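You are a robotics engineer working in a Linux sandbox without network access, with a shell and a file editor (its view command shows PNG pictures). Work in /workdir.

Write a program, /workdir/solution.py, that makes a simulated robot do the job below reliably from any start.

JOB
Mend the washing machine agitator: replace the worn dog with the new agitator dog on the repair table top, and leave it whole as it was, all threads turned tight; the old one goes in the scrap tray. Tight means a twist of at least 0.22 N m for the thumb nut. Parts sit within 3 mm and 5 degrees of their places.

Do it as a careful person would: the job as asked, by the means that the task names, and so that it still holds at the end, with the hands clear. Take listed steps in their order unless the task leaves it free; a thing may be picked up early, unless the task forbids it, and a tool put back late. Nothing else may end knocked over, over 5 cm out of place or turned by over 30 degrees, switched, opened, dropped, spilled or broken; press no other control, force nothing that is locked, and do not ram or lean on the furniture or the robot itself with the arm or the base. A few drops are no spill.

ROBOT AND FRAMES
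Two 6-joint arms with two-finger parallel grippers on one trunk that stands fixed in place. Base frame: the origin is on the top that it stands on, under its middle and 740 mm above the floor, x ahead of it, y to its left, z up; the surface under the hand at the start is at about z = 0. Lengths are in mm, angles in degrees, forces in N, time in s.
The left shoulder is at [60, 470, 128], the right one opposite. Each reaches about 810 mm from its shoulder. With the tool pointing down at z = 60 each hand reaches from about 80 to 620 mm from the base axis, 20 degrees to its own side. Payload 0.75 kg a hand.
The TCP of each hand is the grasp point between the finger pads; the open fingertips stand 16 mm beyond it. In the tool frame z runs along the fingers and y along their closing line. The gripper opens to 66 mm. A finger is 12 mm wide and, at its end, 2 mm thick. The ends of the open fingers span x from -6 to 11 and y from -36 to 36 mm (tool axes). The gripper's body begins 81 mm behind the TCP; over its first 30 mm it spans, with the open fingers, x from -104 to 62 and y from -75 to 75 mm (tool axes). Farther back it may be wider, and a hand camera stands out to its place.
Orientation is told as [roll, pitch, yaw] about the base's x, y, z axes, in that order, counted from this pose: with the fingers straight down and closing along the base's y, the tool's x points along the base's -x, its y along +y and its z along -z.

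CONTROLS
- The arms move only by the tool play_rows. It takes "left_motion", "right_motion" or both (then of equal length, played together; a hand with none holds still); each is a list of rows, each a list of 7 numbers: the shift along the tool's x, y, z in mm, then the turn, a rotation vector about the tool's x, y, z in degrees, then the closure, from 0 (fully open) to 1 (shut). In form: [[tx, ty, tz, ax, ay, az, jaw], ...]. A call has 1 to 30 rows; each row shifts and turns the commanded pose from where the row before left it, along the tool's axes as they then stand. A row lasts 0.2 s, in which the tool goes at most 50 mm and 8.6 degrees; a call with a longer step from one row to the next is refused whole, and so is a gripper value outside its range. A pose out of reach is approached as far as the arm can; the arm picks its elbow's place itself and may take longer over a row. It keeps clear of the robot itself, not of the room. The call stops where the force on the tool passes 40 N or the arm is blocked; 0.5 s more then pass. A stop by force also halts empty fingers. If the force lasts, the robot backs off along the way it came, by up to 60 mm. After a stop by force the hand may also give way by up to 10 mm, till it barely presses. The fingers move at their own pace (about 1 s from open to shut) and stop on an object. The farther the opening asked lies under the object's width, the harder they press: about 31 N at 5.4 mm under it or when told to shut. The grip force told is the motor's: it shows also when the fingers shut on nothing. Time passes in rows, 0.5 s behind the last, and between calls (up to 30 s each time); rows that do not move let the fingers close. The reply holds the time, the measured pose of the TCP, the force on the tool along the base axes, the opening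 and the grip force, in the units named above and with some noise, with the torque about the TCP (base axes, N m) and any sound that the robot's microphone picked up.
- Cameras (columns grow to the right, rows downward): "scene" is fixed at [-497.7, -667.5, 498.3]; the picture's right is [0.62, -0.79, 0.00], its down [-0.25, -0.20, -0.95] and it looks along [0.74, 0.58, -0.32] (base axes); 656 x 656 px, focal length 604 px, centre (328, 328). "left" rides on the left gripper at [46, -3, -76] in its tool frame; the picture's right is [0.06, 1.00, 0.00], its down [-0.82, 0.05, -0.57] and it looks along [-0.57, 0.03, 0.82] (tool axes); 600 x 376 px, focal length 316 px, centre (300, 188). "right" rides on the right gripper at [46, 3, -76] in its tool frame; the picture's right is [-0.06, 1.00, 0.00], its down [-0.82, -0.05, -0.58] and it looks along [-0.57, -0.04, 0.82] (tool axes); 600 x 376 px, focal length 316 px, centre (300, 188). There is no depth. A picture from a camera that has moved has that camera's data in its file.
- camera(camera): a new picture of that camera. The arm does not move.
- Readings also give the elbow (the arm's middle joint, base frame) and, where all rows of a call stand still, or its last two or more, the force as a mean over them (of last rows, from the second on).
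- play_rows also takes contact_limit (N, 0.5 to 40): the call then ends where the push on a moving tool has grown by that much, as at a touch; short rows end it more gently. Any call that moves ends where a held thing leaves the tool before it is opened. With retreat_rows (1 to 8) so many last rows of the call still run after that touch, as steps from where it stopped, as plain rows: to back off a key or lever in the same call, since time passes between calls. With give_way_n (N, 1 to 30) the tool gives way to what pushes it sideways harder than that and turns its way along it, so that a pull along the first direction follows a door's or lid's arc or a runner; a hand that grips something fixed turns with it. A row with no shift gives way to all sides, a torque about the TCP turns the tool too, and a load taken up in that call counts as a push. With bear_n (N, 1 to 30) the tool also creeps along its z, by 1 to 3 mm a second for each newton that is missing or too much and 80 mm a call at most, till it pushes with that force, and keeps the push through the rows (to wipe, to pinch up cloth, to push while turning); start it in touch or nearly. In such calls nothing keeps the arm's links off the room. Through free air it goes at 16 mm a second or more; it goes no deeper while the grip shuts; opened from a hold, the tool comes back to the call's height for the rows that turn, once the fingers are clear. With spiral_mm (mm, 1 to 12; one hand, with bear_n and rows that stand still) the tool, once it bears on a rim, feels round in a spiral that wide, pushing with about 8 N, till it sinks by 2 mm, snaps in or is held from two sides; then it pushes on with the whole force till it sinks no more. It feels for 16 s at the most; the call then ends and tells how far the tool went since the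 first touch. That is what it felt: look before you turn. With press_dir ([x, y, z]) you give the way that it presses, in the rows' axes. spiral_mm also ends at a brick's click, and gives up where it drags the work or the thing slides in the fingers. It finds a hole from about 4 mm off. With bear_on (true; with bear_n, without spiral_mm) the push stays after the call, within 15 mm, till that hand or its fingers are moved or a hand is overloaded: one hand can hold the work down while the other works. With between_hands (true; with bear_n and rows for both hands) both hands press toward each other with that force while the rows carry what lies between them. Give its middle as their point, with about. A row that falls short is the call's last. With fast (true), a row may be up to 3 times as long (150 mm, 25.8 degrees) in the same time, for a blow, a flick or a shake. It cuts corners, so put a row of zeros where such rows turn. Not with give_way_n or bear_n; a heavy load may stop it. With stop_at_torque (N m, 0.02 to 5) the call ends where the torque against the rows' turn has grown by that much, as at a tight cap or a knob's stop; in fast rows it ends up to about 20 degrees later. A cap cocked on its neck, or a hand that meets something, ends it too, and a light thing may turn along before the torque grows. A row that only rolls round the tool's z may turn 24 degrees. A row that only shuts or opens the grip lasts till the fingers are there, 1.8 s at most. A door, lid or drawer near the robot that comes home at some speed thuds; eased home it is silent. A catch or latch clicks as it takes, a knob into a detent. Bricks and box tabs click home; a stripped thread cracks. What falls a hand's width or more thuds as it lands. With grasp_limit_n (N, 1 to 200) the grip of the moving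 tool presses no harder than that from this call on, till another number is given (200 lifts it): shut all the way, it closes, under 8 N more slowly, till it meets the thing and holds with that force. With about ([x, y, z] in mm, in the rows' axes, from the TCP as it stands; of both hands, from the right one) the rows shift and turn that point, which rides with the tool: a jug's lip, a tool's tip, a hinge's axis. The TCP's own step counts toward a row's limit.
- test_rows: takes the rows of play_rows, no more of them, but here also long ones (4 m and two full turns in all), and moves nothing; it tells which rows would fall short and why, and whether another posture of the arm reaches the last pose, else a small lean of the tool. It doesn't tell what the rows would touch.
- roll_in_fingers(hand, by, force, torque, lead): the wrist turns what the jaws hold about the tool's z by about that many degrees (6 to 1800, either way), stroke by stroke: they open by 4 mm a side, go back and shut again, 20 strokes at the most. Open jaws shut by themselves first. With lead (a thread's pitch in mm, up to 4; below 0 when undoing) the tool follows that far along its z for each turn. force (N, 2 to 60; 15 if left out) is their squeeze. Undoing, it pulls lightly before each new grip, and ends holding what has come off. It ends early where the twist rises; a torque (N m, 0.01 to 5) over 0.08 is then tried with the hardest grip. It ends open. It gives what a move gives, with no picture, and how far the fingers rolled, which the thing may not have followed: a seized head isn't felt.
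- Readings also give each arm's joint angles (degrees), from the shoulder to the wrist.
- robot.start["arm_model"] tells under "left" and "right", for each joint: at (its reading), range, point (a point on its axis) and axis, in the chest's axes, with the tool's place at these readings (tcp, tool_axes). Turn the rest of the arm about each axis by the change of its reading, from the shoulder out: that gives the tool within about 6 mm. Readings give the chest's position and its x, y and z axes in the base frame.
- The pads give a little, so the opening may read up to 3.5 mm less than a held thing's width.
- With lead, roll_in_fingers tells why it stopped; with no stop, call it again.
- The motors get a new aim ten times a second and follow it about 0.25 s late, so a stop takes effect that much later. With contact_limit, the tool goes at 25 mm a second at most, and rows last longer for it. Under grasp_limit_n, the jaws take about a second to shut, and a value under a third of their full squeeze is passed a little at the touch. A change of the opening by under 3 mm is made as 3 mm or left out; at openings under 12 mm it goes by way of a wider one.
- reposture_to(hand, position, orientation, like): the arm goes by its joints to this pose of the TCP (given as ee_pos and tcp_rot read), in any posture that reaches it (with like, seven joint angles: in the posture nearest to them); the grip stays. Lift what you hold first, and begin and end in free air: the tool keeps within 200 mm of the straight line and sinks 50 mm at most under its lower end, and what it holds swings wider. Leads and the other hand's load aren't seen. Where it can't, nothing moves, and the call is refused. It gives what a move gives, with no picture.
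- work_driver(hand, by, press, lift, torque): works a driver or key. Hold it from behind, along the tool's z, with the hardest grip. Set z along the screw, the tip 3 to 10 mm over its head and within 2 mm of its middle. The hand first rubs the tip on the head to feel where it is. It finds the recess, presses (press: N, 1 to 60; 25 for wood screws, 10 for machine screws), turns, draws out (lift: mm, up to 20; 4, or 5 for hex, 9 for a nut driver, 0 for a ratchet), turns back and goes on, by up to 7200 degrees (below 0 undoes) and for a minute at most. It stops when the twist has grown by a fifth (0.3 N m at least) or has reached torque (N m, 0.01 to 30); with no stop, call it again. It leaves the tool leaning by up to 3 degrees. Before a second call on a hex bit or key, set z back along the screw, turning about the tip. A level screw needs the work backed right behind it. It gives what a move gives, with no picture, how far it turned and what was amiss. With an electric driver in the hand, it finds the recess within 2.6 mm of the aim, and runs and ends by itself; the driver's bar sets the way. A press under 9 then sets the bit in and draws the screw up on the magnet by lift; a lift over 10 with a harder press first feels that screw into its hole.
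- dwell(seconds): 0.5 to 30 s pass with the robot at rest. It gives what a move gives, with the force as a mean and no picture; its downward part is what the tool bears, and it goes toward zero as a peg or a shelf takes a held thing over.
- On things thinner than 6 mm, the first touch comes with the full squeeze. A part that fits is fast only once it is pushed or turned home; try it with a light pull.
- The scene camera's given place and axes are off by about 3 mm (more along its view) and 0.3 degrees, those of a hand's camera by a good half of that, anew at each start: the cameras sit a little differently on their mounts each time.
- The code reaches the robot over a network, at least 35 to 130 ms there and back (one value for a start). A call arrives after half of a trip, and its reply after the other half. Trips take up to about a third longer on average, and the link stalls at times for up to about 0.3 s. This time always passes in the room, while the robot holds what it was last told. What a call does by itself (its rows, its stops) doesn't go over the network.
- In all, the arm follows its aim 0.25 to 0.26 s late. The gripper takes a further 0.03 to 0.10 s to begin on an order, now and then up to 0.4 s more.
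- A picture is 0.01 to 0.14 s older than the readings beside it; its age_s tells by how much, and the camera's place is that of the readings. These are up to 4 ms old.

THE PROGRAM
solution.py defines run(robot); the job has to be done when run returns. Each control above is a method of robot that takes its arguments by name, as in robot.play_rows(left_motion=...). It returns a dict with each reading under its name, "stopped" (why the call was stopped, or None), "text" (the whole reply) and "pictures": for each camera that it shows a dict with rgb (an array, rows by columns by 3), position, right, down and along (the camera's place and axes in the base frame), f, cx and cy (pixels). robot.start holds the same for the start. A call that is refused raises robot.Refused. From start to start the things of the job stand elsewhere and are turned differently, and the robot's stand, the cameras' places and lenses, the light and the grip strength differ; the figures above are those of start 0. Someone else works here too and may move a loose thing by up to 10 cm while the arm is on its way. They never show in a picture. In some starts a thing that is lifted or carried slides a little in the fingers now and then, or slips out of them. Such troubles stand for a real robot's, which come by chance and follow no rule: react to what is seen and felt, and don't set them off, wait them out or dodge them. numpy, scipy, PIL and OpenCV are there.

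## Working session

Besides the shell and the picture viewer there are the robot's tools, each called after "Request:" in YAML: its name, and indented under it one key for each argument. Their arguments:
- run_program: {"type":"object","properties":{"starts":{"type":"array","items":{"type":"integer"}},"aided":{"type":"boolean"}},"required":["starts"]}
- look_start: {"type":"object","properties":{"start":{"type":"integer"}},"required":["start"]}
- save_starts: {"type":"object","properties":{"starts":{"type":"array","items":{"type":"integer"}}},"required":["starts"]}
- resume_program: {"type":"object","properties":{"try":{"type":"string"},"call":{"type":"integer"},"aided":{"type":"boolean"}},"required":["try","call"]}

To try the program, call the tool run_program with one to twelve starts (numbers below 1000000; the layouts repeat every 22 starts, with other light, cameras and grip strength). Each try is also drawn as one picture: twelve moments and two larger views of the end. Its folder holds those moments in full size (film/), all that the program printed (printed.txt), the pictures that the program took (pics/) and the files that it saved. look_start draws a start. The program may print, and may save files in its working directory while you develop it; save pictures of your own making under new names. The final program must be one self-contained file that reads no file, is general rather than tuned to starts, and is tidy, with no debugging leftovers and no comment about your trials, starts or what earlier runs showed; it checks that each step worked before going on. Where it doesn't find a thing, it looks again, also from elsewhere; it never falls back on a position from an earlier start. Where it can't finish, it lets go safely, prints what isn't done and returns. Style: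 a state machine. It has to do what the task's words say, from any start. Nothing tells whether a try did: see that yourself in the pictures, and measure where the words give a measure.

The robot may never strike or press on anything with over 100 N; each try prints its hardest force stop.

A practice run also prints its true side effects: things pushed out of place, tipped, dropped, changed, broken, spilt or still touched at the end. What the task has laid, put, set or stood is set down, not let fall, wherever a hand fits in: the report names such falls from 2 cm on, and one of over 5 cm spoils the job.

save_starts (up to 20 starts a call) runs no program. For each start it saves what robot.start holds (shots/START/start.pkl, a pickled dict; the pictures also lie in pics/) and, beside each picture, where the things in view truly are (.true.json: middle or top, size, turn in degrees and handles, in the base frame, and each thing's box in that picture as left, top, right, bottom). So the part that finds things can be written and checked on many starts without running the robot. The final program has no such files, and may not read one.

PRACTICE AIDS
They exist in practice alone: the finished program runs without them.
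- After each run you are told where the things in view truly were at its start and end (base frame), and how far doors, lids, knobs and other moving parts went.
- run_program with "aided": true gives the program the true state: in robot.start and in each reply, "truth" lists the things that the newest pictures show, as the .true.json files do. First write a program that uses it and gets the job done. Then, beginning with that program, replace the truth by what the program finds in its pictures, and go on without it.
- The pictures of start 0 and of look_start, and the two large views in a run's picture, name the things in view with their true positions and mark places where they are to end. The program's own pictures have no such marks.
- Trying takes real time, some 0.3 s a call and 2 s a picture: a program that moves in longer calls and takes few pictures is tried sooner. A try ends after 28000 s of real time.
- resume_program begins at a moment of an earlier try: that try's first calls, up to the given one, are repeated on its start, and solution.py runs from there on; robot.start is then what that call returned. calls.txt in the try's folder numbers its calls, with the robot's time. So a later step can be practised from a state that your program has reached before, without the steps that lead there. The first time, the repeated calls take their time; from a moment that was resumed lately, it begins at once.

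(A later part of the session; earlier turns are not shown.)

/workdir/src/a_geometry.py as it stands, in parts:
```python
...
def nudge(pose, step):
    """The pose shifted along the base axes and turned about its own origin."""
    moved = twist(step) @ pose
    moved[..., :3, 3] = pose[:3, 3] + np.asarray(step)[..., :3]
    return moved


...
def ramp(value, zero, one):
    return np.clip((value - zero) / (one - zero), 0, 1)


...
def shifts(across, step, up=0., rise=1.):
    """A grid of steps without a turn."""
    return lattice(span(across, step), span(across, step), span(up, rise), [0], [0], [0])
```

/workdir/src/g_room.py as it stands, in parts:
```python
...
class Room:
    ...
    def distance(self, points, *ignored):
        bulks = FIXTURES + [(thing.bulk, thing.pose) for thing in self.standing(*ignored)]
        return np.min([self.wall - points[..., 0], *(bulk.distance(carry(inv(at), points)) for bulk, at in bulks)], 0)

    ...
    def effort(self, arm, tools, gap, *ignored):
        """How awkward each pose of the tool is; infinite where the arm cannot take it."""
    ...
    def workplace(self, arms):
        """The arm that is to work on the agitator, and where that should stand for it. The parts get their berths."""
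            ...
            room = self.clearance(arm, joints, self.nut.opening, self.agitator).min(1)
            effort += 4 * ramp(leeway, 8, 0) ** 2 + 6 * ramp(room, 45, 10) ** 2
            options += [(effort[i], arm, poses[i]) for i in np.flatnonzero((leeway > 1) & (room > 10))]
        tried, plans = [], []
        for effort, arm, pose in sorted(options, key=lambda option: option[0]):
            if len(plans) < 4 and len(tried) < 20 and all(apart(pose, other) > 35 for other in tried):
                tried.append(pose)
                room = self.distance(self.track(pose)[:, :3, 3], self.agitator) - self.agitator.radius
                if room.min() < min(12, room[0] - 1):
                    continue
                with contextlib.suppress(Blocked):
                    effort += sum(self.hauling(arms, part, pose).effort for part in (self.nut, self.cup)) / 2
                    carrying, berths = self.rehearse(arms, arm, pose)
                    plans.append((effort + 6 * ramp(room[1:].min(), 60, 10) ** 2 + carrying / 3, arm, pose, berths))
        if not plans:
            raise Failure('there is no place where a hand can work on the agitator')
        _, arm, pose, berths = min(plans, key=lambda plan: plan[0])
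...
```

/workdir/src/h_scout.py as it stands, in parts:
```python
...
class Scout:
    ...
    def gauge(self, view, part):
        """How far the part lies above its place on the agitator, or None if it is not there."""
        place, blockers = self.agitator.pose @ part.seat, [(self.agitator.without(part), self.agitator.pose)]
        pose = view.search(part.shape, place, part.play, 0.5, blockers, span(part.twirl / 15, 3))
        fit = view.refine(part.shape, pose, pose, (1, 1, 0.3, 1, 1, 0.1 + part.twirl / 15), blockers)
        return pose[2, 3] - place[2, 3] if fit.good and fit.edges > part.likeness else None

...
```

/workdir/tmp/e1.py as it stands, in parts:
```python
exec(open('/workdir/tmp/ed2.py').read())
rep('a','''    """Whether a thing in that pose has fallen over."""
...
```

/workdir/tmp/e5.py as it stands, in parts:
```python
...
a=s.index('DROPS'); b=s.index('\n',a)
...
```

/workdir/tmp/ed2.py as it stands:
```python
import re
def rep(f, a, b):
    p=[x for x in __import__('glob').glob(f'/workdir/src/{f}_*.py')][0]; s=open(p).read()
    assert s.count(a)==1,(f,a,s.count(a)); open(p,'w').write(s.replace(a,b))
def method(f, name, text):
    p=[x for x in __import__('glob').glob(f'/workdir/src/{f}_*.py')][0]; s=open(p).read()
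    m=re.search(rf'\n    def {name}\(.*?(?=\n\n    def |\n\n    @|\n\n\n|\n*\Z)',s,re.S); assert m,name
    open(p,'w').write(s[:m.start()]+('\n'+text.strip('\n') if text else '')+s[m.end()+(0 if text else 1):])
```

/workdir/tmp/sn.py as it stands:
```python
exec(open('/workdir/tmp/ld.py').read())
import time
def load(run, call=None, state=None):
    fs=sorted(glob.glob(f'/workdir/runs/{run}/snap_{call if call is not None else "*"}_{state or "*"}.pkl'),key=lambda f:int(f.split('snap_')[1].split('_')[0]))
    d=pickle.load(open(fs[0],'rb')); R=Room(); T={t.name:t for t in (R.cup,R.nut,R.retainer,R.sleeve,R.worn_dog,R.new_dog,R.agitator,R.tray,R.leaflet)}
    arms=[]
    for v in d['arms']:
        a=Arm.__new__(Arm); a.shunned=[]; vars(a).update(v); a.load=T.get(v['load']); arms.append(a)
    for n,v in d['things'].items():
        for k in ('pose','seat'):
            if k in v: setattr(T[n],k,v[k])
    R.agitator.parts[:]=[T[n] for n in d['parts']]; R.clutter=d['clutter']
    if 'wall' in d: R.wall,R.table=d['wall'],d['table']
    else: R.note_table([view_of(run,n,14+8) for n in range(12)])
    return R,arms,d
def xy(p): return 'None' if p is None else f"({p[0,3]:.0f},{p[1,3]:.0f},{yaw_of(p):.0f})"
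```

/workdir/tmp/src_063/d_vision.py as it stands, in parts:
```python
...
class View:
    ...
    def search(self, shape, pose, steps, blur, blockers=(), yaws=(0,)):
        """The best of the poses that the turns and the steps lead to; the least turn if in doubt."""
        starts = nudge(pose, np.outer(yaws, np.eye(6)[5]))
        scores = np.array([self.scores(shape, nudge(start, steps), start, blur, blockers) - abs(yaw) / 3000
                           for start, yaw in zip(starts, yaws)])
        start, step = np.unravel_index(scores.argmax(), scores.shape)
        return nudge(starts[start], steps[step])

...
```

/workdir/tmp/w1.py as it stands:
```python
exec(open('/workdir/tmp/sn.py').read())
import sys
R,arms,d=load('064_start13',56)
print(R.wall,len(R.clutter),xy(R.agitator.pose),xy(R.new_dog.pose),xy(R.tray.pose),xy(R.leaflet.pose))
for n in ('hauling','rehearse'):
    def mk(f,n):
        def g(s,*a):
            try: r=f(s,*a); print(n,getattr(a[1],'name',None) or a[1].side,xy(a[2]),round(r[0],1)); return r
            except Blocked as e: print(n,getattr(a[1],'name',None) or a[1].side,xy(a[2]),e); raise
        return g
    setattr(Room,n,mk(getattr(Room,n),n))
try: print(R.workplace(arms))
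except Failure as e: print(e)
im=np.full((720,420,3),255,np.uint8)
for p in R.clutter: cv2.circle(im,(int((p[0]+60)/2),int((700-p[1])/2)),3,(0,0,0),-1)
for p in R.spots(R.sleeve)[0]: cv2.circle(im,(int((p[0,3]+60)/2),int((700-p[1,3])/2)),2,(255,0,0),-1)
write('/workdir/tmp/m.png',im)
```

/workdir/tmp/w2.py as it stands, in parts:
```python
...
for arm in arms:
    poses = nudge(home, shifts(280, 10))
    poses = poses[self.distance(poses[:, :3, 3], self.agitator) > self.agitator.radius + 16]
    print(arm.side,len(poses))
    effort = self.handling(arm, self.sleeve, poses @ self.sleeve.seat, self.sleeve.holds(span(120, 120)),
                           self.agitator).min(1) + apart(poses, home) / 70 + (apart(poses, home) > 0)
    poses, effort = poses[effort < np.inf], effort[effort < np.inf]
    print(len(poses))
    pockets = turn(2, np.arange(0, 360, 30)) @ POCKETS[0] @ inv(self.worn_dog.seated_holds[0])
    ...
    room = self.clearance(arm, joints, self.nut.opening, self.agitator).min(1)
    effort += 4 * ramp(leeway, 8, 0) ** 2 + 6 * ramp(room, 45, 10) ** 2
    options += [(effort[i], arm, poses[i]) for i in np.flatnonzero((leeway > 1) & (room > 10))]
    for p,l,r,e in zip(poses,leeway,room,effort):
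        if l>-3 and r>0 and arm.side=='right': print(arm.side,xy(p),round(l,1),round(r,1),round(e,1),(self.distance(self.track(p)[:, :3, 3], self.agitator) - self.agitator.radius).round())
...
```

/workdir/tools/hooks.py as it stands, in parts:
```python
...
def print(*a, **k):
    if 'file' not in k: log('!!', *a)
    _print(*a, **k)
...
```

```bash
cd /workdir && cat > tmp/e.py <<'EOF'
exec(open('/workdir/tmp/ed2.py').read())
rep('g',"""            poses = nudge(home, shifts(280, 10))
            poses = poses[self.distance(poses[:, :3, 3], self.agitator) > self.agitator.radius + 16]
""","""            poses = nudge(home, shifts(280, 7))
            gaps = self.distance(poses[:, :3, 3], self.agitator) - self.agitator.radius
            poses, gaps = poses[gaps > 10], gaps[gaps > 10]
""")
rep('g',"""            poses, effort = poses[effort < np.inf], effort[effort < np.inf]
            # All round""","""            poses, effort = poses[effort < np.inf], (effort + 4 * ramp(gaps, 17, 10))[effort < np.inf]
            # All round""")
rep('g',"""            effort += 4 * ramp(leeway, 8, 0) ** 2 + 6 * ramp(room, 45, 10) ** 2
            options += [(effort[i], arm, poses[i]) for i in np.flatnonzero((leeway > 1) & (room > 10))]
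""","""            effort += 4 * ramp(leeway, 8, 0) ** 2 + 20 * ramp(leeway, 1, -2) + 6 * ramp(room, 45, 10) ** 2
            options += [(effort[i], arm, poses[i]) for i in np.flatnonzero((leeway > -2) & (room > 10))]
""")
rep('g',"if room.min() < min(12, room[0] - 1):","if room.min() < min(10, room[0] - 1):")
EOF
python3 tmp/e.py; tools/mk.sh; cat tools/mk.sh; head -20 tmp/ld.py; time python3 tmp/w1.py; ls -d runs/* | wc -l; for l in $(seq 0 21); do echo -n "$l: "; for d in runs/0[4-6]*_start*; do s=${d##*start}; if [ $((s % 22)) = $l ] && ls $d/snap_*_CUP_OFF.pkl >/dev/null 2>&1; then echo -n "${d#runs/} "; fi; done; echo; done
```

```text
1891 solution.py
#!/bin/bash
# usage: mk.sh [extra files]
cd /workdir; python3 - "$@" <<'PY'
import glob,sys
parts=[open(f).read().strip('\n') for f in sorted(glob.glob('src/[a-z]_*.py'))+sys.argv[1:]]
open('solution.py','w').write('\n\n\n'.join(parts)+'\n')
PY
python3 -m py_compile solution.py && wc -l solution.py
exec(open('/workdir/tools/dev.py').read())
class FakeArm(Arm):
    def __init__(s, d):
        s.side=d['side']; s.sign=1 if s.side=='left' else -1; s.shoulder=shift(60,470*s.sign,128)
        s.errors=d['errors']; s.mount=d['mount']; s.wood=d['wood']; s.gap=d['gap']; s.load=None; s.hold=d['hold']
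_V={}
def views_of(run):
    if run not in _V: _V[run]=pickle.load(open(f'/workdir/runs/{run}/views.pkl','rb'))
    return _V[run]
def view_of(run,n,like=None):
    V=views_of(run); d=dict(V[n])
    if like is not None:
        o=[x for x in V[:like+1 or None] if x['side']==d['side']][-1]; d['errors']=o['errors']; d['wood']=o['wood']
    pic=dict(d['pic']); pic['rgb']=cv2.imdecode(pic['rgb'],1)
    v=View(FakeArm(d),pic); v.d=d; v.number=n
    return v
630.0 1154 (139,-220,-0) (235,-421,-167) (256,29,116) (404,-428,-89)
hauling nut (174,-262,-0) 1.2
hauling cup (174,-262,-0) 1.2
rehearse right (174,-262,-0) 29.8
hauling nut (181,-227,-0) 1.2
hauling cup (181,-227,-0) 1.2
rehearse right (181,-227,-0) 42.0
hauling nut (188,-185,-0) 1.2
hauling cup (188,-185,-0) 1.2
rehearse right (188,-185,-0) 42.1
(<__main__.Arm object at 0x7fea31126e90>, array([[   1.  ,    0.  ,    0.  ,  173.79],
       [   0.  ,    1.  ,    0.  , -262.04],
       [   0.  ,    0.  ,    1.  ,    0.  ],
       [   0.  ,    0.  ,    0.  ,    1.  ]]))
223
0: 052_start0 054_start308 064_start0 
1: 052_start1 054_start309 064_start1 
2: 045_start112 052_start2 054_start310 064_start2 
3: 045_start113 052_start3 054_start311 063_start487 064_start3 
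4: 045_start114 052_start4 064_start4 
5: 045_start115 052_start5 064_start5 
6: 045_start116 052_start6 064_start6 
7: 045_start117 052_start7 063_start491 064_start7 
8: 045_start118 052_start8 064_start8 
9: 045_start119 052_start9 064_start9 
10: 045_start120 052_start10 
11: 045_start121 063_start451 
12: 063_start408 064_start12 
13: 
14: 063_start300 063_start454 
15: 045_start103 054_start301 
16: 052_start16 054_start302 063_start434 063_start478 
17: 040_start105 045_start105 054_start303 
18: 054_start304 063_start414 063_start436 
19: 054_start305 
20: 054_start306 
21: 054_start307 
real	0m4.977s
user	0m4.373s
sys	0m0.638s
```

```bash
cd /workdir && cat > tmp/w3.py <<'EOF'
exec(open('/workdir/tmp/sn.py').read())
import sys
runs='064_start0 064_start1 064_start2 063_start487 064_start4 064_start5 064_start6 063_start491 064_start8 064_start9 052_start10 063_start451 063_start408 064_start13 063_start454 054_start301 063_start434 045_start105 063_start436 054_start305 054_start306 054_start307'.split()
rng=np.random.default_rng(int(sys.argv[1]))
for l,run in enumerate(runs):
    if l%2!=int(sys.argv[1])%2: continue
    out=[]
    for k in range(3):
        R,arms,d=load(run,56) if l==13 else load(run,None,'CUP_OFF')
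        if k:
            for t,s in ((R.agitator,3),(R.leaflet,6),(R.tray,3),(R.new_dog,3)):
                t.pose=nudge(t.pose,[*rng.normal(0,s,2),0,0,0,rng.normal(0,1)*(t is R.leaflet)])
            R.wall+=rng.choice([-20,0,20])
        t=time.time()
        try: a,p=R.workplace(arms); out.append(f'{a.side[0]}{xy(p)} {time.time()-t:.0f}s')
        except Failure as e: out.append('FAIL')
    print(l,run,xy(R.agitator.pose),'old',d['worker'],xy(d['workplace']),out,flush=True)
EOF
(OMP_NUM_THREADS=1 python3 tmp/w3.py 0 > tmp/w3_0.txt 2>&1 & OMP_NUM_THREADS=1 python3 tmp/w3.py 1 > tmp/w3_1.txt 2>&1; wait); cat tmp/w3_0.txt tmp/w3_1.txt | sort -n
```

```text
0 064_start0 (200,-103,-0) old right (261,-139,-0) ['r(257,-148,-0) 15s', 'r(257,-141,-0) 14s', 'r(256,-152,-0) 11s']
1 064_start1 (138,228,-0) old left (209,220,-0) ['l(202,209,-0) 10s', 'l(182,260,-0) 9s', 'l(222,256,-0) 9s']
2 064_start2 (85,-254,-0) old right (172,-258,-0) ['r(173,-258,-0) 6s', 'r(181,-253,-0) 6s', 'r(176,-261,-0) 6s']
3 063_start487 (103,228,-0) old left (203,188,-0) ['l(201,186,-0) 10s', 'l(202,185,-0) 10s', 'l(201,186,-0) 11s']
4 064_start4 (133,-229,-0) old right (215,-250,-0) ['r(191,-209,-0) 9s', 'r(192,-205,-0) 9s', 'r(189,-208,-0) 9s']
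5 064_start5 (102,-213,-0) old right (205,-214,-0) ['r(210,-179,-0) 8s', 'r(197,-209,-0) 8s', 'r(207,-185,-0) 8s']
6 064_start6 (249,23,-0) old left (231,68,-0) ['l(237,74,-0) 10s', 'l(227,72,-0) 10s', 'l(235,72,-0) 10s']
7 063_start491 (206,245,-0) old left (205,243,-0) ['l(205,243,-0) 13s', 'l(208,242,-0) 13s', 'l(206,245,-0) 12s']
8 064_start8 (177,188,-0) old left (186,226,-0) ['l(190,228,-0) 10s', 'l(185,238,-0) 9s', 'l(191,230,-0) 10s']
9 064_start9 (203,-116,-0) old right (260,-96,-0) ['r(242,-95,-0) 10s', 'r(240,-100,-0) 11s', 'r(245,-88,-0) 10s']
10 052_start10 (202,229,-0) old left (209,225,-0) ['l(209,225,-0) 11s', 'l(207,221,-0) 10s', 'l(202,229,-0) 10s']
11 063_start451 (84,231,-0) old left (204,194,-0) ['l(203,192,-0) 8s', 'l(200,195,-0) 7s', 'l(189,224,-0) 7s']
12 063_start408 (197,14,-0) old left (278,89,-0) ['l(247,93,-0) 10s', 'l(246,93,-0) 9s', 'l(246,98,-0) 12s']
13 064_start13 (139,-218,-0) old None None ['r(174,-262,-0) 4s', 'r(169,-271,-0) 2s', 'r(188,-274,-0) 4s']
14 063_start454 (95,213,-0) old left (214,174,-0) ['l(192,228,-0) 10s', 'l(212,175,-0) 10s', 'l(193,220,-0) 9s']
15 054_start301 (209,-102,-0) old right (253,-103,-0) ['r(248,-96,-0) 11s', 'r(258,-119,-0) 11s', 'r(230,-116,-0) 11s']
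16 063_start434 (152,236,-0) old left (210,216,-0) ['l(206,215,-0) 11s', 'l(232,228,-0) 11s', 'l(229,243,-0) 10s']
17 045_start105 (81,194,-0) old left (213,265,-0) ['l(223,251,-0) 7s', 'l(228,243,-0) 7s', 'l(221,257,-0) 6s']
18 063_start436 (199,-142,-0) old right (228,-189,-0) ['r(229,-202,-0) 12s', 'r(233,-192,-0) 11s', 'r(276,-177,-0) 11s']
19 054_start305 (198,-47,-0) old right (270,-144,-0) ['r(270,-149,-0) 13s', 'r(234,-153,-0) 12s', 'r(268,-145,-0) 13s']
20 054_start306 (153,213,-0) old left (194,243,-0) ['l(196,241,-0) 6s', 'l(203,282,-0) 6s', 'l(181,269,-0) 6s']
21 054_start307 (35,-240,-0) old right (208,-151,-0) ['r(206,-157,-0) 5s', 'r(205,-150,-0) 5s', 'r(210,-128,-0) 5s']
```

```bash
cd /workdir && cat tools/drop2.py; grep -n "DROP\|drop\|!!" runs/064_start7/out.txt | head -20; n=$(grep -n "!!" runs/064_start7/out.txt | sed -n 2p | cut -d: -f1); sed -n "$((n-3)),$((n+40))p" runs/064_start7/out.txt | cut -c1-220 | grep -v "fly\|settle\|grip"
```

```text
ORDER = ['cup', 'nut', 'retainer', 'sleeve', 'worn dog', 'new dog']
def start_number(robot):
    best = None
    for n in range(22):
        d = pickle.load(open(f'/workdir/shots/{n}/start.pkl', 'rb'))
        e = sum(norm(np.subtract(d[k], robot.start[k])) for k in ('left_ee_pos', 'right_ee_pos')) + norm(np.subtract(d['pictures']['scene']['position'], robot.start['pictures']['scene']['position']))
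        if best is None or e < best[0]: best = (e, n)
    return best[1]
_D = {}
_lift, _insert = Fitter.lift, Fitter.insert
def let_go(self, arm, pose):
    if 'start' not in _D: _D['start'] = start_number(arm.robot); _D['todo'] = ORDER[(_D['start'] // 2) % 6:]; log('start number', _D['start'])
    part = arm.load
    if part.name not in _D['todo']: return
    _D['todo'].remove(part.name); rng = np.random.default_rng(_D['start'] * 11 + len(part.name))
    a, d = rng.uniform(0, 6.28), rng.uniform(5, 20 + part.radius * 0.6)
    goal = shift(d * np.cos(a), d * np.sin(a), 4) @ pose
    if isinstance(part, Dog): goal = shift(z=-rng.uniform(0, 70)) @ shift(*offset(pose @ arm.hold, self.agitator.pose)[:2] * rng.uniform(0, 0.4)) @ pose
    try: self.travel(arm, pose); arm.go(goal)
    except Blocked: pass
    log('DROP', part.name, f'off {d:.0f}', P(arm.pose @ arm.hold))
    arm.robot.play_rows(**{arm.side + '_motion': [[0, 0, 0, 0, 0, 0, max(0., 1 - (arm.gap + 8) / 66)]] * 3}); arm.send(arm.command[None])
def lift(self, arm):
    seated = arm.load in self.agitator.parts
    r = _lift(self, arm)
    if r and seated: let_go(self, arm, arm.pose)
    return r
def insert(self, arm, part, high):
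    if part.name == 'new dog': let_go(self, arm, self.room.hover(self.agitator.pose @ part.seat, arm.hold))
    return _insert(self, arm, part, high)
Fitter.lift, Fitter.insert = lift, insert
wrap(Fitter, 'stand_up')
STOP = 'SLEEVE_ON'
210:[255 t439 r674]  DROP sleeve off 7 (202.9,248.3,223.4|-0.0,0.2)
211:[257 t442 r677] !! While trying to take off the sleeve: the sleeve has left the fingers.
260:[327 t531 r801]  DROP worn dog off 15 (180.3,223.0,191.0|-144.5,0.7)
261:[329 t533 r804] !! While trying to put the worn dog in the scrap tray: the worn dog has left the fingers.
347:[448 t710 r1028]  DROP new dog off 25 (175.3,224.6,171.3|-143.9,0.2)
349:[450 t713 r1030] !! While trying to set in the new dog: the new dog has left the fingers.
[325 t527 r797]   behold worn dog change [-0.64 -0.3  -0.36 -0.21 -0.42 -0.45] hold [-0.81 -0.3  27.49] (184.1,227.6,222.3|-144.6,0.4) T(180,228,222|-145,0) #64 e0.78 c0.53 all[0.78]
[327 t531 r801]  DROP worn dog off 15 (180.3,223.0,191.0|-144.5,0.7)
[329 t533 r804] !! While trying to put the worn dog in the scrap tray: the worn dog has left the fingers.
[329 t533 r804] recover 
[333 t539 r811]  search_agitator worn dog
[335 t544 r819]   sight  agitator (205.1,244.9,-0.3|-145.1,0.0) 20.0 -> True (205.7,243.8,-0.2|-143.9,0.0) T(202,246,0|-55,0) #65 e0.76 c0.57 all[0.76]
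[335 t544 r819]   gauge  worn dog -> None seat 112.0 T(173,229,118|-152,0) #65 e0.42 c0.16 all[0.42]
[337 t551 r829]   sight  agitator (205.7,243.8,-0.2|-143.9,0.0) 20.0 -> True (205.5,244.9,0.3|-144.3,0.0) T(202,246,0|-55,0) #66 e0.73 c0.58 all[0.73]
[337 t551 r829]   gauge  worn dog -> None seat 112.0 T(173,229,118|-152,0) #66 e0.46 c-0.00 all[0.46]
[340 t561 r842]   sight  agitator (205.5,244.9,0.3|-144.3,0.0) 20.0 -> True (205.1,244.2,-0.4|-144.5,0.0) T(202,246,0|-55,0) #67 e0.77 c0.42 all[0.77]
[340 t561 r842]   gauge  worn dog -> 0.0 seat 112.0 T(173,229,118|-152,0) #67 e0.50 c0.30 all[0.5]
[340 t561 r842] STATE DOG_OUT cpu 49 mem 551
[340 t561 r842] scrap_dog 
[344 t571 r854]  sight  agitator (205.1,244.2,-0.4|-144.5,0.0) 14.0 180.0 -> True (205.6,244.5,0.1|-144.4,0.0) T(202,246,0|-55,0) #68 e0.70 c0.59 all[0.7]
[344 t571 r855]  sight  agitator (205.6,244.5,0.1|-144.4,0.0) 6.0 -> True (205.6,244.5,0.2|-144.4,0.0) T(202,246,0|-55,0) #68 e0.70 c0.59 all[0.7, 0.7]
[344 t571 r855]  approach worn dog 
[347 t577 r863]   sight  agitator (205.6,244.5,0.2|-144.4,0.0) 14.0 180.0 -> True (205.5,244.6,-0.0|-143.9,0.0) T(202,246,0|-55,0) #69 e0.76 c0.64 all[0.76]
[353 t584 r871]   lower (183.4,228.5,139.0|36.1,0.0) 7.0  -> 0.9 at (183.0,229.9,139.8|36.1,0.3) F 2.7
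[354 t584 r874]   sight  agitator (205.5,244.6,-0.0|-143.9,0.0) 14.0 4.0 -> True (205.4,244.6,0.0|-144.2,0.0) T(202,246,0|-55,0) #70 e0.64 c0.22 all[0.64, 0.64]
[357 t589 r879]  lift left
[359 t591 r881]   pull 25.0 -> True F -2.9 (182.2,230.4,144.3|36.2,0.4)
[362 t595 r887]   behold worn dog change [ 1.98 -0.03 -1.9  -0.21  0.27  0.29] hold [ 2.32 -0.03 25.1 ] (180.8,228.8,223.4|-144.0,0.3) T(174,227,227|-142,7) #71 e0.53 c0.57 all[0.53]
[365 t600 r895]  sight  scrap tray (273.7,484.5,-3.4|100.4,0.0) 14.0 180.0 -> True (273.6,485.9,1.8|100.4,0.0) T(270,486,0|-80,0) #72 e0.93 c0.62 all[0.93]
[365 t600 r895]  set_down left (273.6,485.9,5.8|-169.6,0.0)
[367 t602 r899]   behold worn dog change [ 4.15 -0.6  -4.37  0.08  3.2  -1.02] hold [ 6.47 -0.63 20.73] (267.4,484.1,44.6|-168.5,3.1) T(264,485,43|-167,6) #73 e0.78 c0.52 all[0.78]
[377 t611 r911]   lower (278.6,487.4,11.8|9.7,3.5) 3.0 -> 13.2 at (278.0,487.3,25.0|9.6,3.6) F 18.3
```

```bash
cd /workdir && sed -n "345,400p" runs/064_start7/out.txt | cut -c1-220 | grep -v "fly\|settle\|grip"; ls runs/064_start7/fits | tail -12
```

```text
[445 t702 r1018]   behold new dog change [ 0.03 -0.57 -0.41 -0.29 -0.89 -0.25] hold [-0.39 -0.57 27.49] (267.2,44.6,33.4|119.0,1.6) T(263,48,35|118,0) #84 e0.69 c0.54 all[0.69]
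[448 t710 r1028]  DROP new dog off 25 (175.3,224.6,171.3|-143.9,0.2)
[449 t712 r1029]  >> heard: thud
[450 t713 r1030] !! While trying to set in the new dog: the new dog has left the fingers.
[450 t713 r1030] recover 
[455 t720 r1036]  search_agitator new dog
[457 t725 r1042]   sight  agitator (205.4,244.4,-0.1|-144.1,0.0) 20.0 -> True (205.7,244.4,-0.2|-143.9,0.0) T(202,246,0|-55,0) #85 e0.78 c0.58 all[0.78]
[457 t725 r1042]   gauge  new dog -> None seat 112.0 T(5,141,0|-24,90) #85 e0.43 c-0.99 all[0.43]
[459 t732 r1049]   sight  agitator (205.7,244.4,-0.2|-143.9,0.0) 20.0 -> True (205.4,244.7,0.3|-144.4,0.0) T(202,246,0|-55,0) #86 e0.76 c0.68 all[0.76]
[459 t732 r1049]   gauge  new dog -> 0.0 seat 112.0 T(5,141,0|-24,90) #86 e0.81 c-1.00 all[0.81]
[459 t732 r1049] STATE DOG_IN cpu 61 mem 551
[459 t732 r1049] put_on new dog
[459 t732 r1049] STATE SLEEVE_ON cpu 61 mem 551
[459 t732 r1049] end cpu 61 mem 551
077_newdog.jpg
078_newdog.jpg
079_heldnewdog.jpg
080_heldnewdog.jpg
081_newdog.jpg
082_newdog.jpg
083_newdog.jpg
084_heldnewdog.jpg
085_agitator.jpg
085_gaugenewdog.jpg
086_agitator.jpg
086_gaugenewdog.jpg
```

```bash
cd /workdir && cat > tmp/gs.py <<'EOF'
import re,glob,collections,numpy as np
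D=collections.defaultdict(list)
for f in sorted(glob.glob('/workdir/runs/0[3-6]*/out.txt')):
    for l in open(f):
        m=re.search(r'gauge +(.*?) -> (\S+) seat.*? e([\d.]+) c(-?[\d.]+)',l)
        if m: D[m[1],m[2]!='None'].append((float(m[3]),float(m[4]),f.split('/')[3]))
for k,v in sorted(D.items()):
    e=np.array([x[0] for x in v]); c=np.array([x[1] for x in v])
    print(k,len(v),'e',np.percentile(e,[0,2,10,50,100]).round(2),'c',np.percentile(c,[0,2,10,50,100]).round(2),[(x[2],x[0],x[1]) for x in sorted(v,key=lambda x:x[1])[:3]])
EOF
python3 tmp/gs.py
```

```text
('cup', False) 2 e [0.33 0.33 0.33 0.34 0.36] c [0.47 0.47 0.47 0.48 0.49] [('054_start309', 0.36, 0.47), ('054_start309', 0.33, 0.49)]
('cup', True) 80 e [0.76 0.85 0.9  0.96 0.99] c [0.65 0.73 0.75 0.79 0.96] [('033_start1', 0.76, 0.65), ('034_start2', 0.96, 0.73), ('037_start111', 0.95, 0.73)]
('new dog', False) 22 e [0.43 0.43 0.45 0.54 0.72] c [-0.99 -0.99 -0.99 -0.9   0.96] [('064_start6', 0.63, -0.99), ('064_start6', 0.63, -0.99), ('064_start7', 0.43, -0.99)]
('new dog', True) 79 e [0.61 0.69 0.74 0.86 0.96] c [-1.    0.43  0.82  0.92  0.98] [('064_start7', 0.81, -1.0), ('034_start3', 0.73, 0.25), ('063_start300', 0.84, 0.58)]
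('nut', False) 24 e [0.3  0.31 0.34 0.42 0.67] c [-1.   -1.   -1.   -0.98  1.  ] [('064_start0', 0.56, -1.0), ('064_start0', 0.44, -1.0), ('064_start1', 0.44, -1.0)]
('nut', True) 1476 e [0.42 0.53 0.6  0.67 0.84] c [-0.04  0.27  0.95  1.    1.  ] [('030_start7', 0.71, -0.04), ('030_start8', 0.7, -0.04), ('030_start7', 0.65, -0.02)]
('retainer', True) 73 e [0.89 0.92 0.93 0.97 1.  ] c [0.11 0.72 0.75 0.8  0.89] [('063_start300', 0.99, 0.11), ('033_start1', 0.97, 0.72), ('034_start7', 0.96, 0.73)]
('sleeve', False) 1 e [0.33 0.33 0.33 0.33 0.33] c [0.4 0.4 0.4 0.4 0.4] [('064_start3', 0.33, 0.4)]
('sleeve', True) 74 e [0.58 0.6  0.62 0.72 0.86] c [0.   0.04 0.47 0.55 0.98] [('063_start491', 0.64, -0.0), ('063_start300', 0.67, 0.02), ('063_start451', 0.74, 0.06)]
('worn dog', False) 3 e [0.42 0.42 0.43 0.46 0.59] c [-0.21 -0.2  -0.17  0.    0.16] [('064_start8', 0.59, -0.21), ('064_start7', 0.46, -0.0), ('064_start7', 0.42, 0.16)]
('worn dog', True) 24 e [0.43 0.46 0.56 0.84 1.  ] c [0.15 0.17 0.2  0.32 0.55] [('030_start18', 0.83, 0.15), ('030_start18', 0.88, 0.19), ('030_start18', 0.78, 0.2)]
```

```bash
cd /workdir && python3 - <<'EOF'
exec(open('/workdir/tmp/ed2.py').read())
rep('h',"if fit.good and fit.edges > part.likeness else None","if fit.good and fit.edges > part.likeness and fit.colour > -0.4 else None")
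EOF
awk 'length>120' src/*.py; grep -n "DROP\|!!" runs/064_start0/out.txt; n=$(grep -n "!!" runs/064_start0/out.txt | sed -n 1p | cut -d: -f1); sed -n "$((n-12)),$((n+45))p" runs/064_start0/out.txt | cut -c1-200 | grep -v "fly\|settle"
```

```text
82:[76 t189 r346] !! While trying to take off the cup: the cup is stuck.
106:[108 t226 r412] !! While trying to take off the cup: the cup is stuck.
131:[136 t255 r469] !! While trying to take off the cup: the cup is stuck.
158:[163 t286 r514]  DROP cup off 15 (210.5,-103.1,226.3|0.1,0.7)
159:[165 t289 r517] !! While trying to take off the cup: the cup has left the fingers.
310:[382 t627 r1066]  DROP nut off 11 (270.0,-134.5,234.0|-61.3,0.6)
311:[384 t630 r1070] !! While trying to unscrew the nut: the nut has left the fingers.
341:[408 t709 r1164] !! While trying to unscrew the nut: the nut is not where it was.
354:[416 t726 r1187] !! While trying to unscrew the nut: the nut is not where it was.
372:[429 t752 r1226] !! While trying to unscrew the nut: the nut is not where it was.
391:[447 t801 r1292] !! While trying to unscrew the nut: no hand can bring the nut to its place.
413:[462 t834 r1344] !! While trying to unscrew the nut: the nut is not where it was.
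418:[466 t844 r1356] !! Not done: unscrew the nut; take off the retainer; take off the sleeve; put the worn dog in the scrap tray; set in the new dog; put on the sleeve; put on the retainer; screw the nut tight; press on the cup; slide the agitator back.
[57 t169 r302]   sight  agitator (200.8,-99.1,0.0|-0.0,0.0) 14.0 180.0 -> True (200.9,-99.2,0.0|-0.0,0.0) T(199,-99,0|-104,0) #23 e0.98 c0.43 all[0.98]
[62 t174 r308]   lower (200.9,-99.2,232.0|90.0,0.0) 7.0  -> 0.8 at (201.4,-98.4,232.8|90.0,0.3) F 3.1
[63 t174 r310]   sight  agitator (200.9,-99.2,0.0|-0.0,0.0) 14.0 4.0 -> True (200.7,-99.5,0.6|-0.0,0.0) T(199,-99,0|-104,0) #24 e0.88 c0.42 all[0.88, 0.88]
[65 t178 r314]    >> heard: pop
[65 t178 r314]   grip 0.0 -> 27.9 (200.2,-99.5,233.0|90.1,0.2)
[66 t179 r316]    >> heard: snap
[66 t179 r316]   grip 54.0 -> 54.0 (201.1,-99.8,233.0|90.0,0.2)
[67 t180 r319]   grip 0.0 -> 27.9 (200.2,-99.5,233.1|90.1,0.2)
[67 t180 r319]  lift right
[76 t189 r346]   pull 25.0 -> False F 4.3 (199.1,-103.4,233.0|89.8,1.4)
[76 t189 r346] !! While trying to take off the cup: the cup is stuck.
[76 t189 r346] recover 
[77 t190 r348]  grip 66.0 -> 65.9 (260.8,470.3,361.2|0.4,0.1)
[77 t190 r348]  release right
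[79 t192 r354]   grip 54.0 -> 54.0 (199.0,-103.9,233.1|89.8,1.5)
[81 t196 r357]  grip 66.0 -> 65.9 (199.9,-102.3,293.6|89.9,1.0)
[82 t197 r358]  grip 66.0 -> 65.9 (199.9,-102.4,293.5|89.9,1.0)
[82 t197 r358]  search_agitator cup
[84 t199 r362]   sight  agitator (200.7,-99.5,0.6|-0.0,0.0) 20.0 -> True (200.0,-102.7,-0.3|-0.0,0.0) T(199,-103,0|-105,0) #25 e0.83 c0.54 all[0.83]
[84 t199 r362]   gauge  cup -> -0.25 seat 161.0 T(199,-103,161|-105,0) #25 e0.93 c0.96 all[0.93]
[84 t199 r362] STATE CUP_OFF cpu 36 mem 502
[84 t199 r362] take_off cup
[84 t199 r362]  approach cup 
[85 t201 r366]   grip 54.0 -> 54.0 (187.9,-184.0,338.8|80.2,14.9)
[87 t203 r369]   sight  agitator (200.0,-102.7,-0.3|-0.0,0.0) 14.0 180.0 -> True (200.1,-103.1,-0.6|-0.0,0.0) T(199,-103,0|-105,0) #26 e0.97 c0.44 all[0.97]
[94 t211 r378]   lower (200.1,-103.1,231.4|90.0,0.0) 7.0  -> 0.9 at (200.1,-102.4,232.3|89.9,0.1) F 2.7
[95 t211 r379]   sight  agitator (200.1,-103.1,-0.6|-0.0,0.0) 14.0 4.0 -> True (200.0,-103.6,-0.4|-0.0,0.0) T(199,-103,0|-105,0) #27 e0.87 c0.45 all[0.87, 0.87]
[99 t217 r386]   grip 0.0 -> 27.9 (199.5,-102.7,231.5|90.0,0.1)
[99 t217 r386]  lift right
[108 t226 r412]   pull 25.0 -> False F 3.4 (199.5,-105.4,231.4|89.6,1.3)
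[108 t226 r412] !! While trying to take off the cup: the cup is stuck.
[108 t226 r412] recover 
[109 t226 r414]  grip 66.0 -> 65.9 (260.8,470.4,361.2|0.4,0.1)
[109 t226 r414]  release right
[111 t229 r420]   grip 54.0 -> 54.0 (199.4,-105.8,231.5|89.6,1.3)
[113 t233 r424]  grip 66.0 -> 65.9 (200.5,-103.3,292.1|89.6,1.0)
[114 t234 r425]  grip 66.0 -> 65.9 (200.5,-103.3,292.1|89.6,1.0)
[114 t234 r425]  search_agitator cup
[116 t235 r428]   sight  agitator (200.0,-103.6,-0.4|-0.0,0.0) 20.0 -> True (200.7,-105.5,-0.4|-0.0,0.0) T(199,-106,0|-105,0) #28 e0.86 c0.54 all[0.86]
[116 t235 r428]   gauge  cup -> -0.25 seat 161.0 T(199,-106,161|-105,0) #28 e0.95 c0.96 all[0.95]
[116 t235 r428] STATE CUP_OFF cpu 38 mem 502
[116 t235 r428] take_off cup
[116 t235 r428]  approach cup 
[117 t238 r431]   grip 54.0 -> 54.0 (188.7,-185.3,338.0|80.1,14.9)
[119 t240 r434]   sight  agitator (200.7,-105.5,-0.4|-0.0,0.0) 14.0 180.0 -> True (200.4,-105.8,-0.7|-0.0,0.0) T(199,-106,0|-105,0) #29 e0.97 c0.44 all[0.97]
[125 t246 r440]   lower (200.4,-105.8,231.3|90.0,0.0) 7.0  -> 0.5 at (200.0,-105.7,231.9|90.0,0.3) F 2.6
[126 t246 r441]   sight  agitator (200.4,-105.8,-0.7|-0.0,0.0) 14.0 4.0 -> True (200.3,-106.1,-0.0|-0.0,0.0) T(199,-106,0|-105,0) #30 e0.90 c0.44 all[0.89, 0.9]
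[127 t247 r444]   grip 0.0 -> 27.9 (199.5,-106.1,231.3|90.2,0.3)
```

```bash
cd /workdir && grep -c "cup is stuck" runs/*/out.txt runs/*/printed.txt 2>/dev/null | grep -v ":0"; sed -n '64,78p' runs/064_start0/calls.txt | cut -c1-330; sed -n '140,160p' runs/064_start0/out.txt | cut -c1-200; grep -h -A1 "lift " runs/05[24]*/out.txt runs/06[34]*/out.txt | grep -c pull
```

```text
runs/029_start6/out.txt:1
runs/030_start12/out.txt:1
runs/035_start3/out.txt:1
runs/037_start105/out.txt:6
runs/064_start0/out.txt:3
runs/029_start6/printed.txt:1
runs/030_start12/printed.txt:1
runs/035_start3/printed.txt:1
runs/037_start105/printed.txt:6
runs/046_start207/printed.txt:2
runs/064_start0/printed.txt:3
64 176.3 s play_rows
65 177.7 s play_rows
66 178.9 s play_rows
67 180.1 s play_rows
68 181.0 s play_rows
69 181.8 s play_rows
70 182.6 s play_rows
71 183.4 s play_rows
72 184.2 s play_rows
73 185.0 s play_rows
74 185.8 s play_rows
75 186.6 s play_rows
76 188.6 s play_rows
77 189.5 s play_rows
78 190.3 s play_rows
[144 t265 r484]   sight  agitator (200.3,-106.1,-0.0|-0.0,0.0) 20.0 -> True (198.4,-110.8,1.4|-0.0,0.0) T(197,-111,0|-105,0) #31 e0.80 c0.55 all[0.8]
[144 t265 r484]   gauge  cup -> 0.75 seat 161.0 T(197,-110,163|-105,0) #31 e0.94 c0.88 all[0.94]
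[144 t265 r484] STATE CUP_OFF cpu 40 mem 502
[144 t265 r484] take_off cup
[144 t265 r484]  approach cup 
[145 t268 r487]   grip 54.0 -> 54.0 (188.6,-189.6,339.7|79.8,15.0)
[146 t269 r489]   fly right (198.4,-110.8,293.0|90.0,0.0) -> miss [-1.11 -1.24 -1.19] q [ 68.   6.  70.   1. 105. -20.]
[147 t269 r490]   sight  agitator (198.4,-110.8,1.4|-0.0,0.0) 14.0 180.0 -> True (198.6,-110.9,1.3|-0.0,0.0) T(197,-111,0|-105,0) #32 e0.96 c0.43 all[0.96]
[149 t273 r493]   settle (198.6,-110.9,261.3|90.0,0.0) 1.5 3.0 -> [-0.01 -1.16 -0.72 -0.29 -0.12 -0.3 ]
[153 t276 r496]   lower (198.6,-110.9,233.3|90.0,0.0) 7.0  -> -0.6 at (198.5,-111.4,232.7|90.0,0.1) F 2.5
[154 t276 r497]   sight  agitator (198.6,-110.9,1.3|-0.0,0.0) 14.0 4.0 -> True (198.7,-111.1,1.6|-0.0,0.0) T(197,-111,0|-105,0) #33 e0.82 c0.44 all[0.82, 0.82]
[154 t276 r497]   settle (198.7,-111.1,233.6|90.0,0.0) 0.7 -> [-0.23 -0.34 -0.92 -0.1  -0.04 -0.02]
[155 t278 r500]   grip 0.0 -> 27.9 (198.1,-111.3,232.1|90.2,0.1)
[155 t278 r500]  lift right
[158 t280 r505]   pull 25.0 -> True F -3.6 (197.6,-111.9,239.4|90.2,0.8)
[161 t283 r510]   behold cup change [-0.96 -0.11 -0.04 -0.46  0.02  0.  ] hold [-1.32 -0.11 69.43] (198.0,-109.7,222.2|0.2,0.6) T(197,-110,222|-105,1) #34 e0.89 c0.61 all[0.89]
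[161 t283 r510]  start number 0
[162 t285 r512]  fly right (198.1,-111.0,291.6|90.2,0.2) -> miss [0.1 0.  0.1] q [ 68.   7.  69.   1. 105. -20.]
[163 t286 r514]  DROP cup off 15 (210.5,-103.1,226.3|0.1,0.7)
[165 t289 r517] !! While trying to take off the cup: the cup has left the fingers.
[165 t289 r517] recover 
361
```

```bash
cd /workdir && for f in runs/05[24]*/out.txt runs/06[34]*/out.txt; do echo -n "$(dirname $f | cut -c6-) "; awk '/STATE CUP_OFF/{on=1} /STATE SLIDE_OUT/{on=0} on && /heard|pull|lift /{gsub(/ +/," "); sub(/ t[0-9]+ r[0-9]+/,""); printf "%s | ", substr($0,1,36)} END{print ""}' $f | cut -c1-230; done
```

```text
052_start0 [69] lift right | [70] >> heard: pop | [72] pull 25.0 -> True F -3.1 (200.0 | 
052_start1 [71] lift left | [72] >> heard: pop | [75] pull 25.0 -> True F -3.9 (141.0 | [80] >> heard: thud | [101] lift left | [105] pull 25.0 -> True F -4.3 (469. | 
052_start10 [66] lift left | [67] >> heard: pop | [70] pull 25.0 -> True F -4.1 (208.8 | 
052_start16 [67] lift left | [68] >> heard: pop | [71] pull 25.0 -> True F -4.1 (148.7 | 
052_start2 [67] lift right | [68] >> heard: pop | [70] pull 25.0 -> True F -3.9 (84.6, | 
052_start3 [68] lift left | [69] >> heard: pop | [71] pull 25.0 -> True F -5.2 (107.7 | 
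052_start4 [68] lift right | [69] >> heard: pop | [71] pull 25.0 -> True F -5.2 (135.0 | [76] >> heard: thud | [99] lift right | [103] pull 25.0 -> True F -1.9 (328. | 
052_start5 [69] lift right | [70] >> heard: pop | [72] pull 25.0 -> True F -3.6 (108.6 | 
052_start6 [72] lift left | [73] >> heard: pop | [76] pull 25.0 -> True F -5.3 (250.2 | 
052_start7 [72] lift left | [73] >> heard: pop | [75] pull 25.0 -> True F -3.1 (205.3 | 
052_start8 [66] lift left | [67] >> heard: pop | [69] pull 25.0 -> True F -4.1 (175.6 | 
052_start9 [68] lift right | [69] >> heard: pop | [72] pull 25.0 -> True F -4.1 (201.0 | [77] >> heard: thud | 
054_start300 
054_start301 [73] lift right | [74] >> heard: pop | [77] pull 25.0 -> True F -4.7 (212.8 | 
054_start302 [65] lift left | [66] >> heard: pop | [69] pull 25.0 -> True F -4.3 (148.7 | 
054_start303 [69] lift left | [70] >> heard: pop | [73] pull 25.0 -> True F -3.3 (122.2 | 
054_start304 [68] lift right | [69] >> heard: pop | [72] pull 25.0 -> True F -4.3 (209.6 | 
054_start305 [66] >> heard: pop | [67] >> heard: snap | [68] lift right | [69] >> heard: pop | [71] pull 25.0 -> True F -3.4 (202.4 | 
054_start306 [67] lift left | [68] >> heard: pop | [71] pull 25.0 -> True F -4.0 (154.5 | 
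054_start307 [70] lift right | [71] >> heard: pop | [74] pull 25.0 -> True F -3.8 (42.5, | 
054_start308 [65] lift right | [66] >> heard: pop | [69] pull 25.0 -> True F -3.9 (200.3 | 
054_start309 [68] >> heard: pop | [69] >> heard: snap | [70] lift left | [71] >> heard: pop | [73] pull 25.0 -> True F -3.4 (139.3 | [77] >> heard: thud | 
054_start310 [67] lift right | [68] >> heard: pop | [71] pull 25.0 -> True F -4.6 (84.2, | 
054_start311 [67] lift left | [68] >> heard: pop | [70] pull 25.0 -> True F -3.4 (104.3 | 
063_start300 [71] lift left | [73] >> heard: pop | [74] pull 25.0 -> True F -5.1 (98.0, | 
063_start408 [66] lift left | [67] >> heard: pop | [69] pull 25.0 -> True F -6.2 (200.0 | 
063_start414 [66] lift right | [67] >> heard: pop | [69] pull 25.0 -> True F -4.0 (209.5 | 
063_start434 [65] lift left | [66] >> heard: pop | [68] pull 25.0 -> True F -4.2 (149.1 | 
063_start436 [65] lift right | [66] >> heard: pop | [69] pull 25.0 -> True F -3.7 (210.5 | 
063_start451 [70] lift left | [72] >> heard: pop | [74] pull 25.0 -> True F -4.5 (87.3, | 
063_start454 [67] lift left | [68] >> heard: pop | [70] pull 25.0 -> True F -4.0 (98.1, | 
063_start478 [66] lift left | [67] >> heard: pop | [69] pull 25.0 -> True F -4.3 (150.6 | 
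063_start487 [68] lift left | [69] >> heard: pop | [71] pull 25.0 -> True F -3.4 (105.1 | 
063_start491 [70] >> heard: pop | [71] >> heard: snap | [72] lift left | [74] >> heard: pop | [75] pull 25.0 -> True F -3.0 (204.4 | 
064_start0 [65] >> heard: pop | [66] >> heard: snap | [67] lift right | [76] pull 25.0 -> False F 4.3 (199.1 | [99] lift right | [108] pull 25.0 -> False F 3.4 (199. | [127] lift right | [136] >> heard: pop | [136] pull 25.0 -> False F 5.9 (
064_start1 [68] lift left | [69] >> heard: pop | [71] pull 25.0 -> True F -2.9 (142.2 | [101] lift left | [104] pull 25.0 -> True F -3.4 (166. | [137] lift left | [140] pull 25.0 -> True F -4.1 (354. | 
064_start12 [68] lift left | [69] >> heard: pop | [72] pull 25.0 -> True F -6.5 (198.4 | [109] lift right | [112] pull 25.0 -> True F -5.3 (163. | 
064_start13 
064_start2 [69] lift right | [70] >> heard: pop | [72] pull 25.0 -> True F -3.7 (84.4, | 
064_start3 [67] lift left | [69] >> heard: pop | [70] pull 25.0 -> True F -3.2 (105.2 | 
064_start4 [68] lift right | [69] >> heard: pop | [71] pull 25.0 -> True F -4.8 (135.5 | 
064_start5 [66] lift right | [67] >> heard: pop | [69] pull 25.0 -> True F -2.8 (107.3 | 
064_start6 [74] lift left | [75] >> heard: pop | [78] pull 25.0 -> True F -5.2 (250.4 | 
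064_start7 [73] lift left | [74] >> heard: pop | [77] pull 25.0 -> True F -3.0 (205.3 | 
064_start8 [69] lift left | [70] >> heard: pop | [73] pull 25.0 -> True F -3.3 (175.9 | 
064_start9 [68] lift right | [69] >> heard: pop | [72] pull 25.0 -> True F -4.0 (198.6 | 
```

```bash
cd /workdir && cat > solution.py <<'EOF'
import numpy as np
def run(robot):
    def show(tag, r):
        print(tag, r['right_ee_pos'], r['right_tcp_rot'], r['right_force'], r['right_torque'], r['right_finger_gap'], [l for l in r['text'].split('\n') if 'heard' in l], r.get('stopped'))
    show('start', robot.start)
    for i in range(8):
        show(i, robot.play_rows(right_motion=[[0, 0, -(6 if i == 0 else 3), 0, 0, 0, 1]]))
    r = robot.camera(camera='scene')
    for o in r['truth']: print(o['name'], o.get('foot_top_z'), o.get('tilt'))
EOF
```

```text
(no output)
```

Request:
resume_program:
  try: "064_start0"
  call: 99
  aided: true

```text
start 0: the program ran to its end; ended at 224 s after 9 calls; force stops 0; side effects: ag cup is still touched; picture: runs/065_start0/film.png
truly, at the start (base frame, mm): agitator base middle [199.0, -99.0, 105.0], turned -104.0 degrees; thrust ring middle [199.0, -99.0, 57.0], turned -104.0 degrees; agitator dog middle [39.0, -170.0, 11.0], turned 13.0 degrees; auger sleeve middle [199.0, -99.0, 108.0], turned -104.0 degrees; retainer plate middle [199.0, -99.0, 166.0], turned -104.0 degrees; softener cup middle [199.0, -99.0, 198.0], turned -104.0 degrees; scrap top [191.0, 164.0, 4.0], turned -56.0 degrees; leaflet middle [507.0, -301.0, 133.0], turned -91.0 degrees; washer parts box middle [530.0, 420.0, 40.0], turned -78.0 degrees
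truly, at the end (base frame, mm): agitator base middle [198.0, -107.0, 121.0], turned -105.0 degrees; thrust ring middle [198.0, -107.0, 73.0], turned -105.0 degrees; agitator dog middle [39.0, -170.0, 11.0], turned 13.0 degrees; auger sleeve middle [198.0, -107.0, 124.0], turned -105.0 degrees; retainer plate middle [199.0, -106.0, 181.0], turned -105.0 degrees; softener cup middle [199.0, -106.0, 213.0], turned -105.0 degrees; scrap top [191.0, 164.0, 4.0], turned -56.0 degrees; scrap tray middle [191.0, 164.0, 11.0], turned -56.0 degrees; leaflet middle [507.0, -301.0, 133.0], turned -91.0 degrees; washer parts box middle [530.0, 420.0, 40.0], turned -78.0 degrees
start [200.3, -106.2, 232.4] [1.2, 0.6, 87.8] [-1.3, -3.7, 0.6] [0.25, 0.09, -0.02] 27.9 [] None
0 [200.3, -107.6, 232.6] [1.4, 1.5, 87.8] [-3.2, -5.9, -6.0] [0.3, -0.14, 0.04] 27.9 [] None
1 [200.4, -108.8, 232.8] [1.5, 2.1, 87.8] [-2.8, -7.4, -9.1] [0.24, -0.17, 0.02] 27.9 [] None
2 [199.9, -109.5, 234.0] [1.7, 2.7, 87.8] [-3.7, -7.8, -12.8] [0.06, 0.0, -0.01] 27.9 [] None
3 [200.4, -109.3, 237.2] [1.7, 2.6, 87.8] [-3.4, -8.3, -17.4] [0.1, 0.01, -0.04] 27.9 [] None
4 [200.2, -109.5, 239.7] [1.7, 2.7, 87.9] [-2.8, -8.0, -18.6] [0.12, 0.01, -0.03] 27.9 [] None
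5 [200.5, -108.9, 243.5] [1.7, 2.6, 87.9] [-3.6, -8.0, -18.0] [0.09, -0.01, -0.02] 27.9 [] None
6 [200.6, -108.3, 246.7] [1.7, 2.7, 87.9] [-3.6, -8.4, -18.5] [0.09, 0.0, -0.02] 27.9 [] None
7 [200.5, -108.8, 248.3] [1.7, 2.8, 87.9] [-2.6, -8.4, -18.5] [0.09, 0.03, -0.01] 27.9 [] None
agitator base [14.0, 227.0] 1
thrust ring [70.0, 76.0] 1
agitator dog [0.0, 22.0] 0
auger sleeve [75.0, 172.0] 1
retainer plate [171.0, 192.0] 1
softener cup [176.0, 250.0] 1
scrap None None
scrap tray [0.0, 22.0] 0
leaflet [0.0, 265.0] 0
washer parts box [0.0, 80.0] 0
```

```bash
cd /workdir && cat > solution.py <<'EOF'
import numpy as np
def run(robot):
    def show(tag, r):
        print(tag, r['right_ee_pos'], r['right_tcp_rot'], r['right_force'], r['right_torque'], r['right_finger_gap'], [l for l in r['text'].split('\n') if 'heard' in l], r.get('stopped'))
    show('start', robot.start)
    show('pull', robot.play_rows(right_motion=[[0, 0, -9, 0, 0, 0, 1]]))
    for a in ([0,0,6],[0,0,-12],[0,0,6],[3,0,0],[-6,0,0],[3,0,0],[0,3,0],[0,-6,0],[0,3,0]):
        show(a, robot.play_rows(right_motion=[[0, 0, 0, *a, 1]]))
EOF
```

```text
(no output)
```

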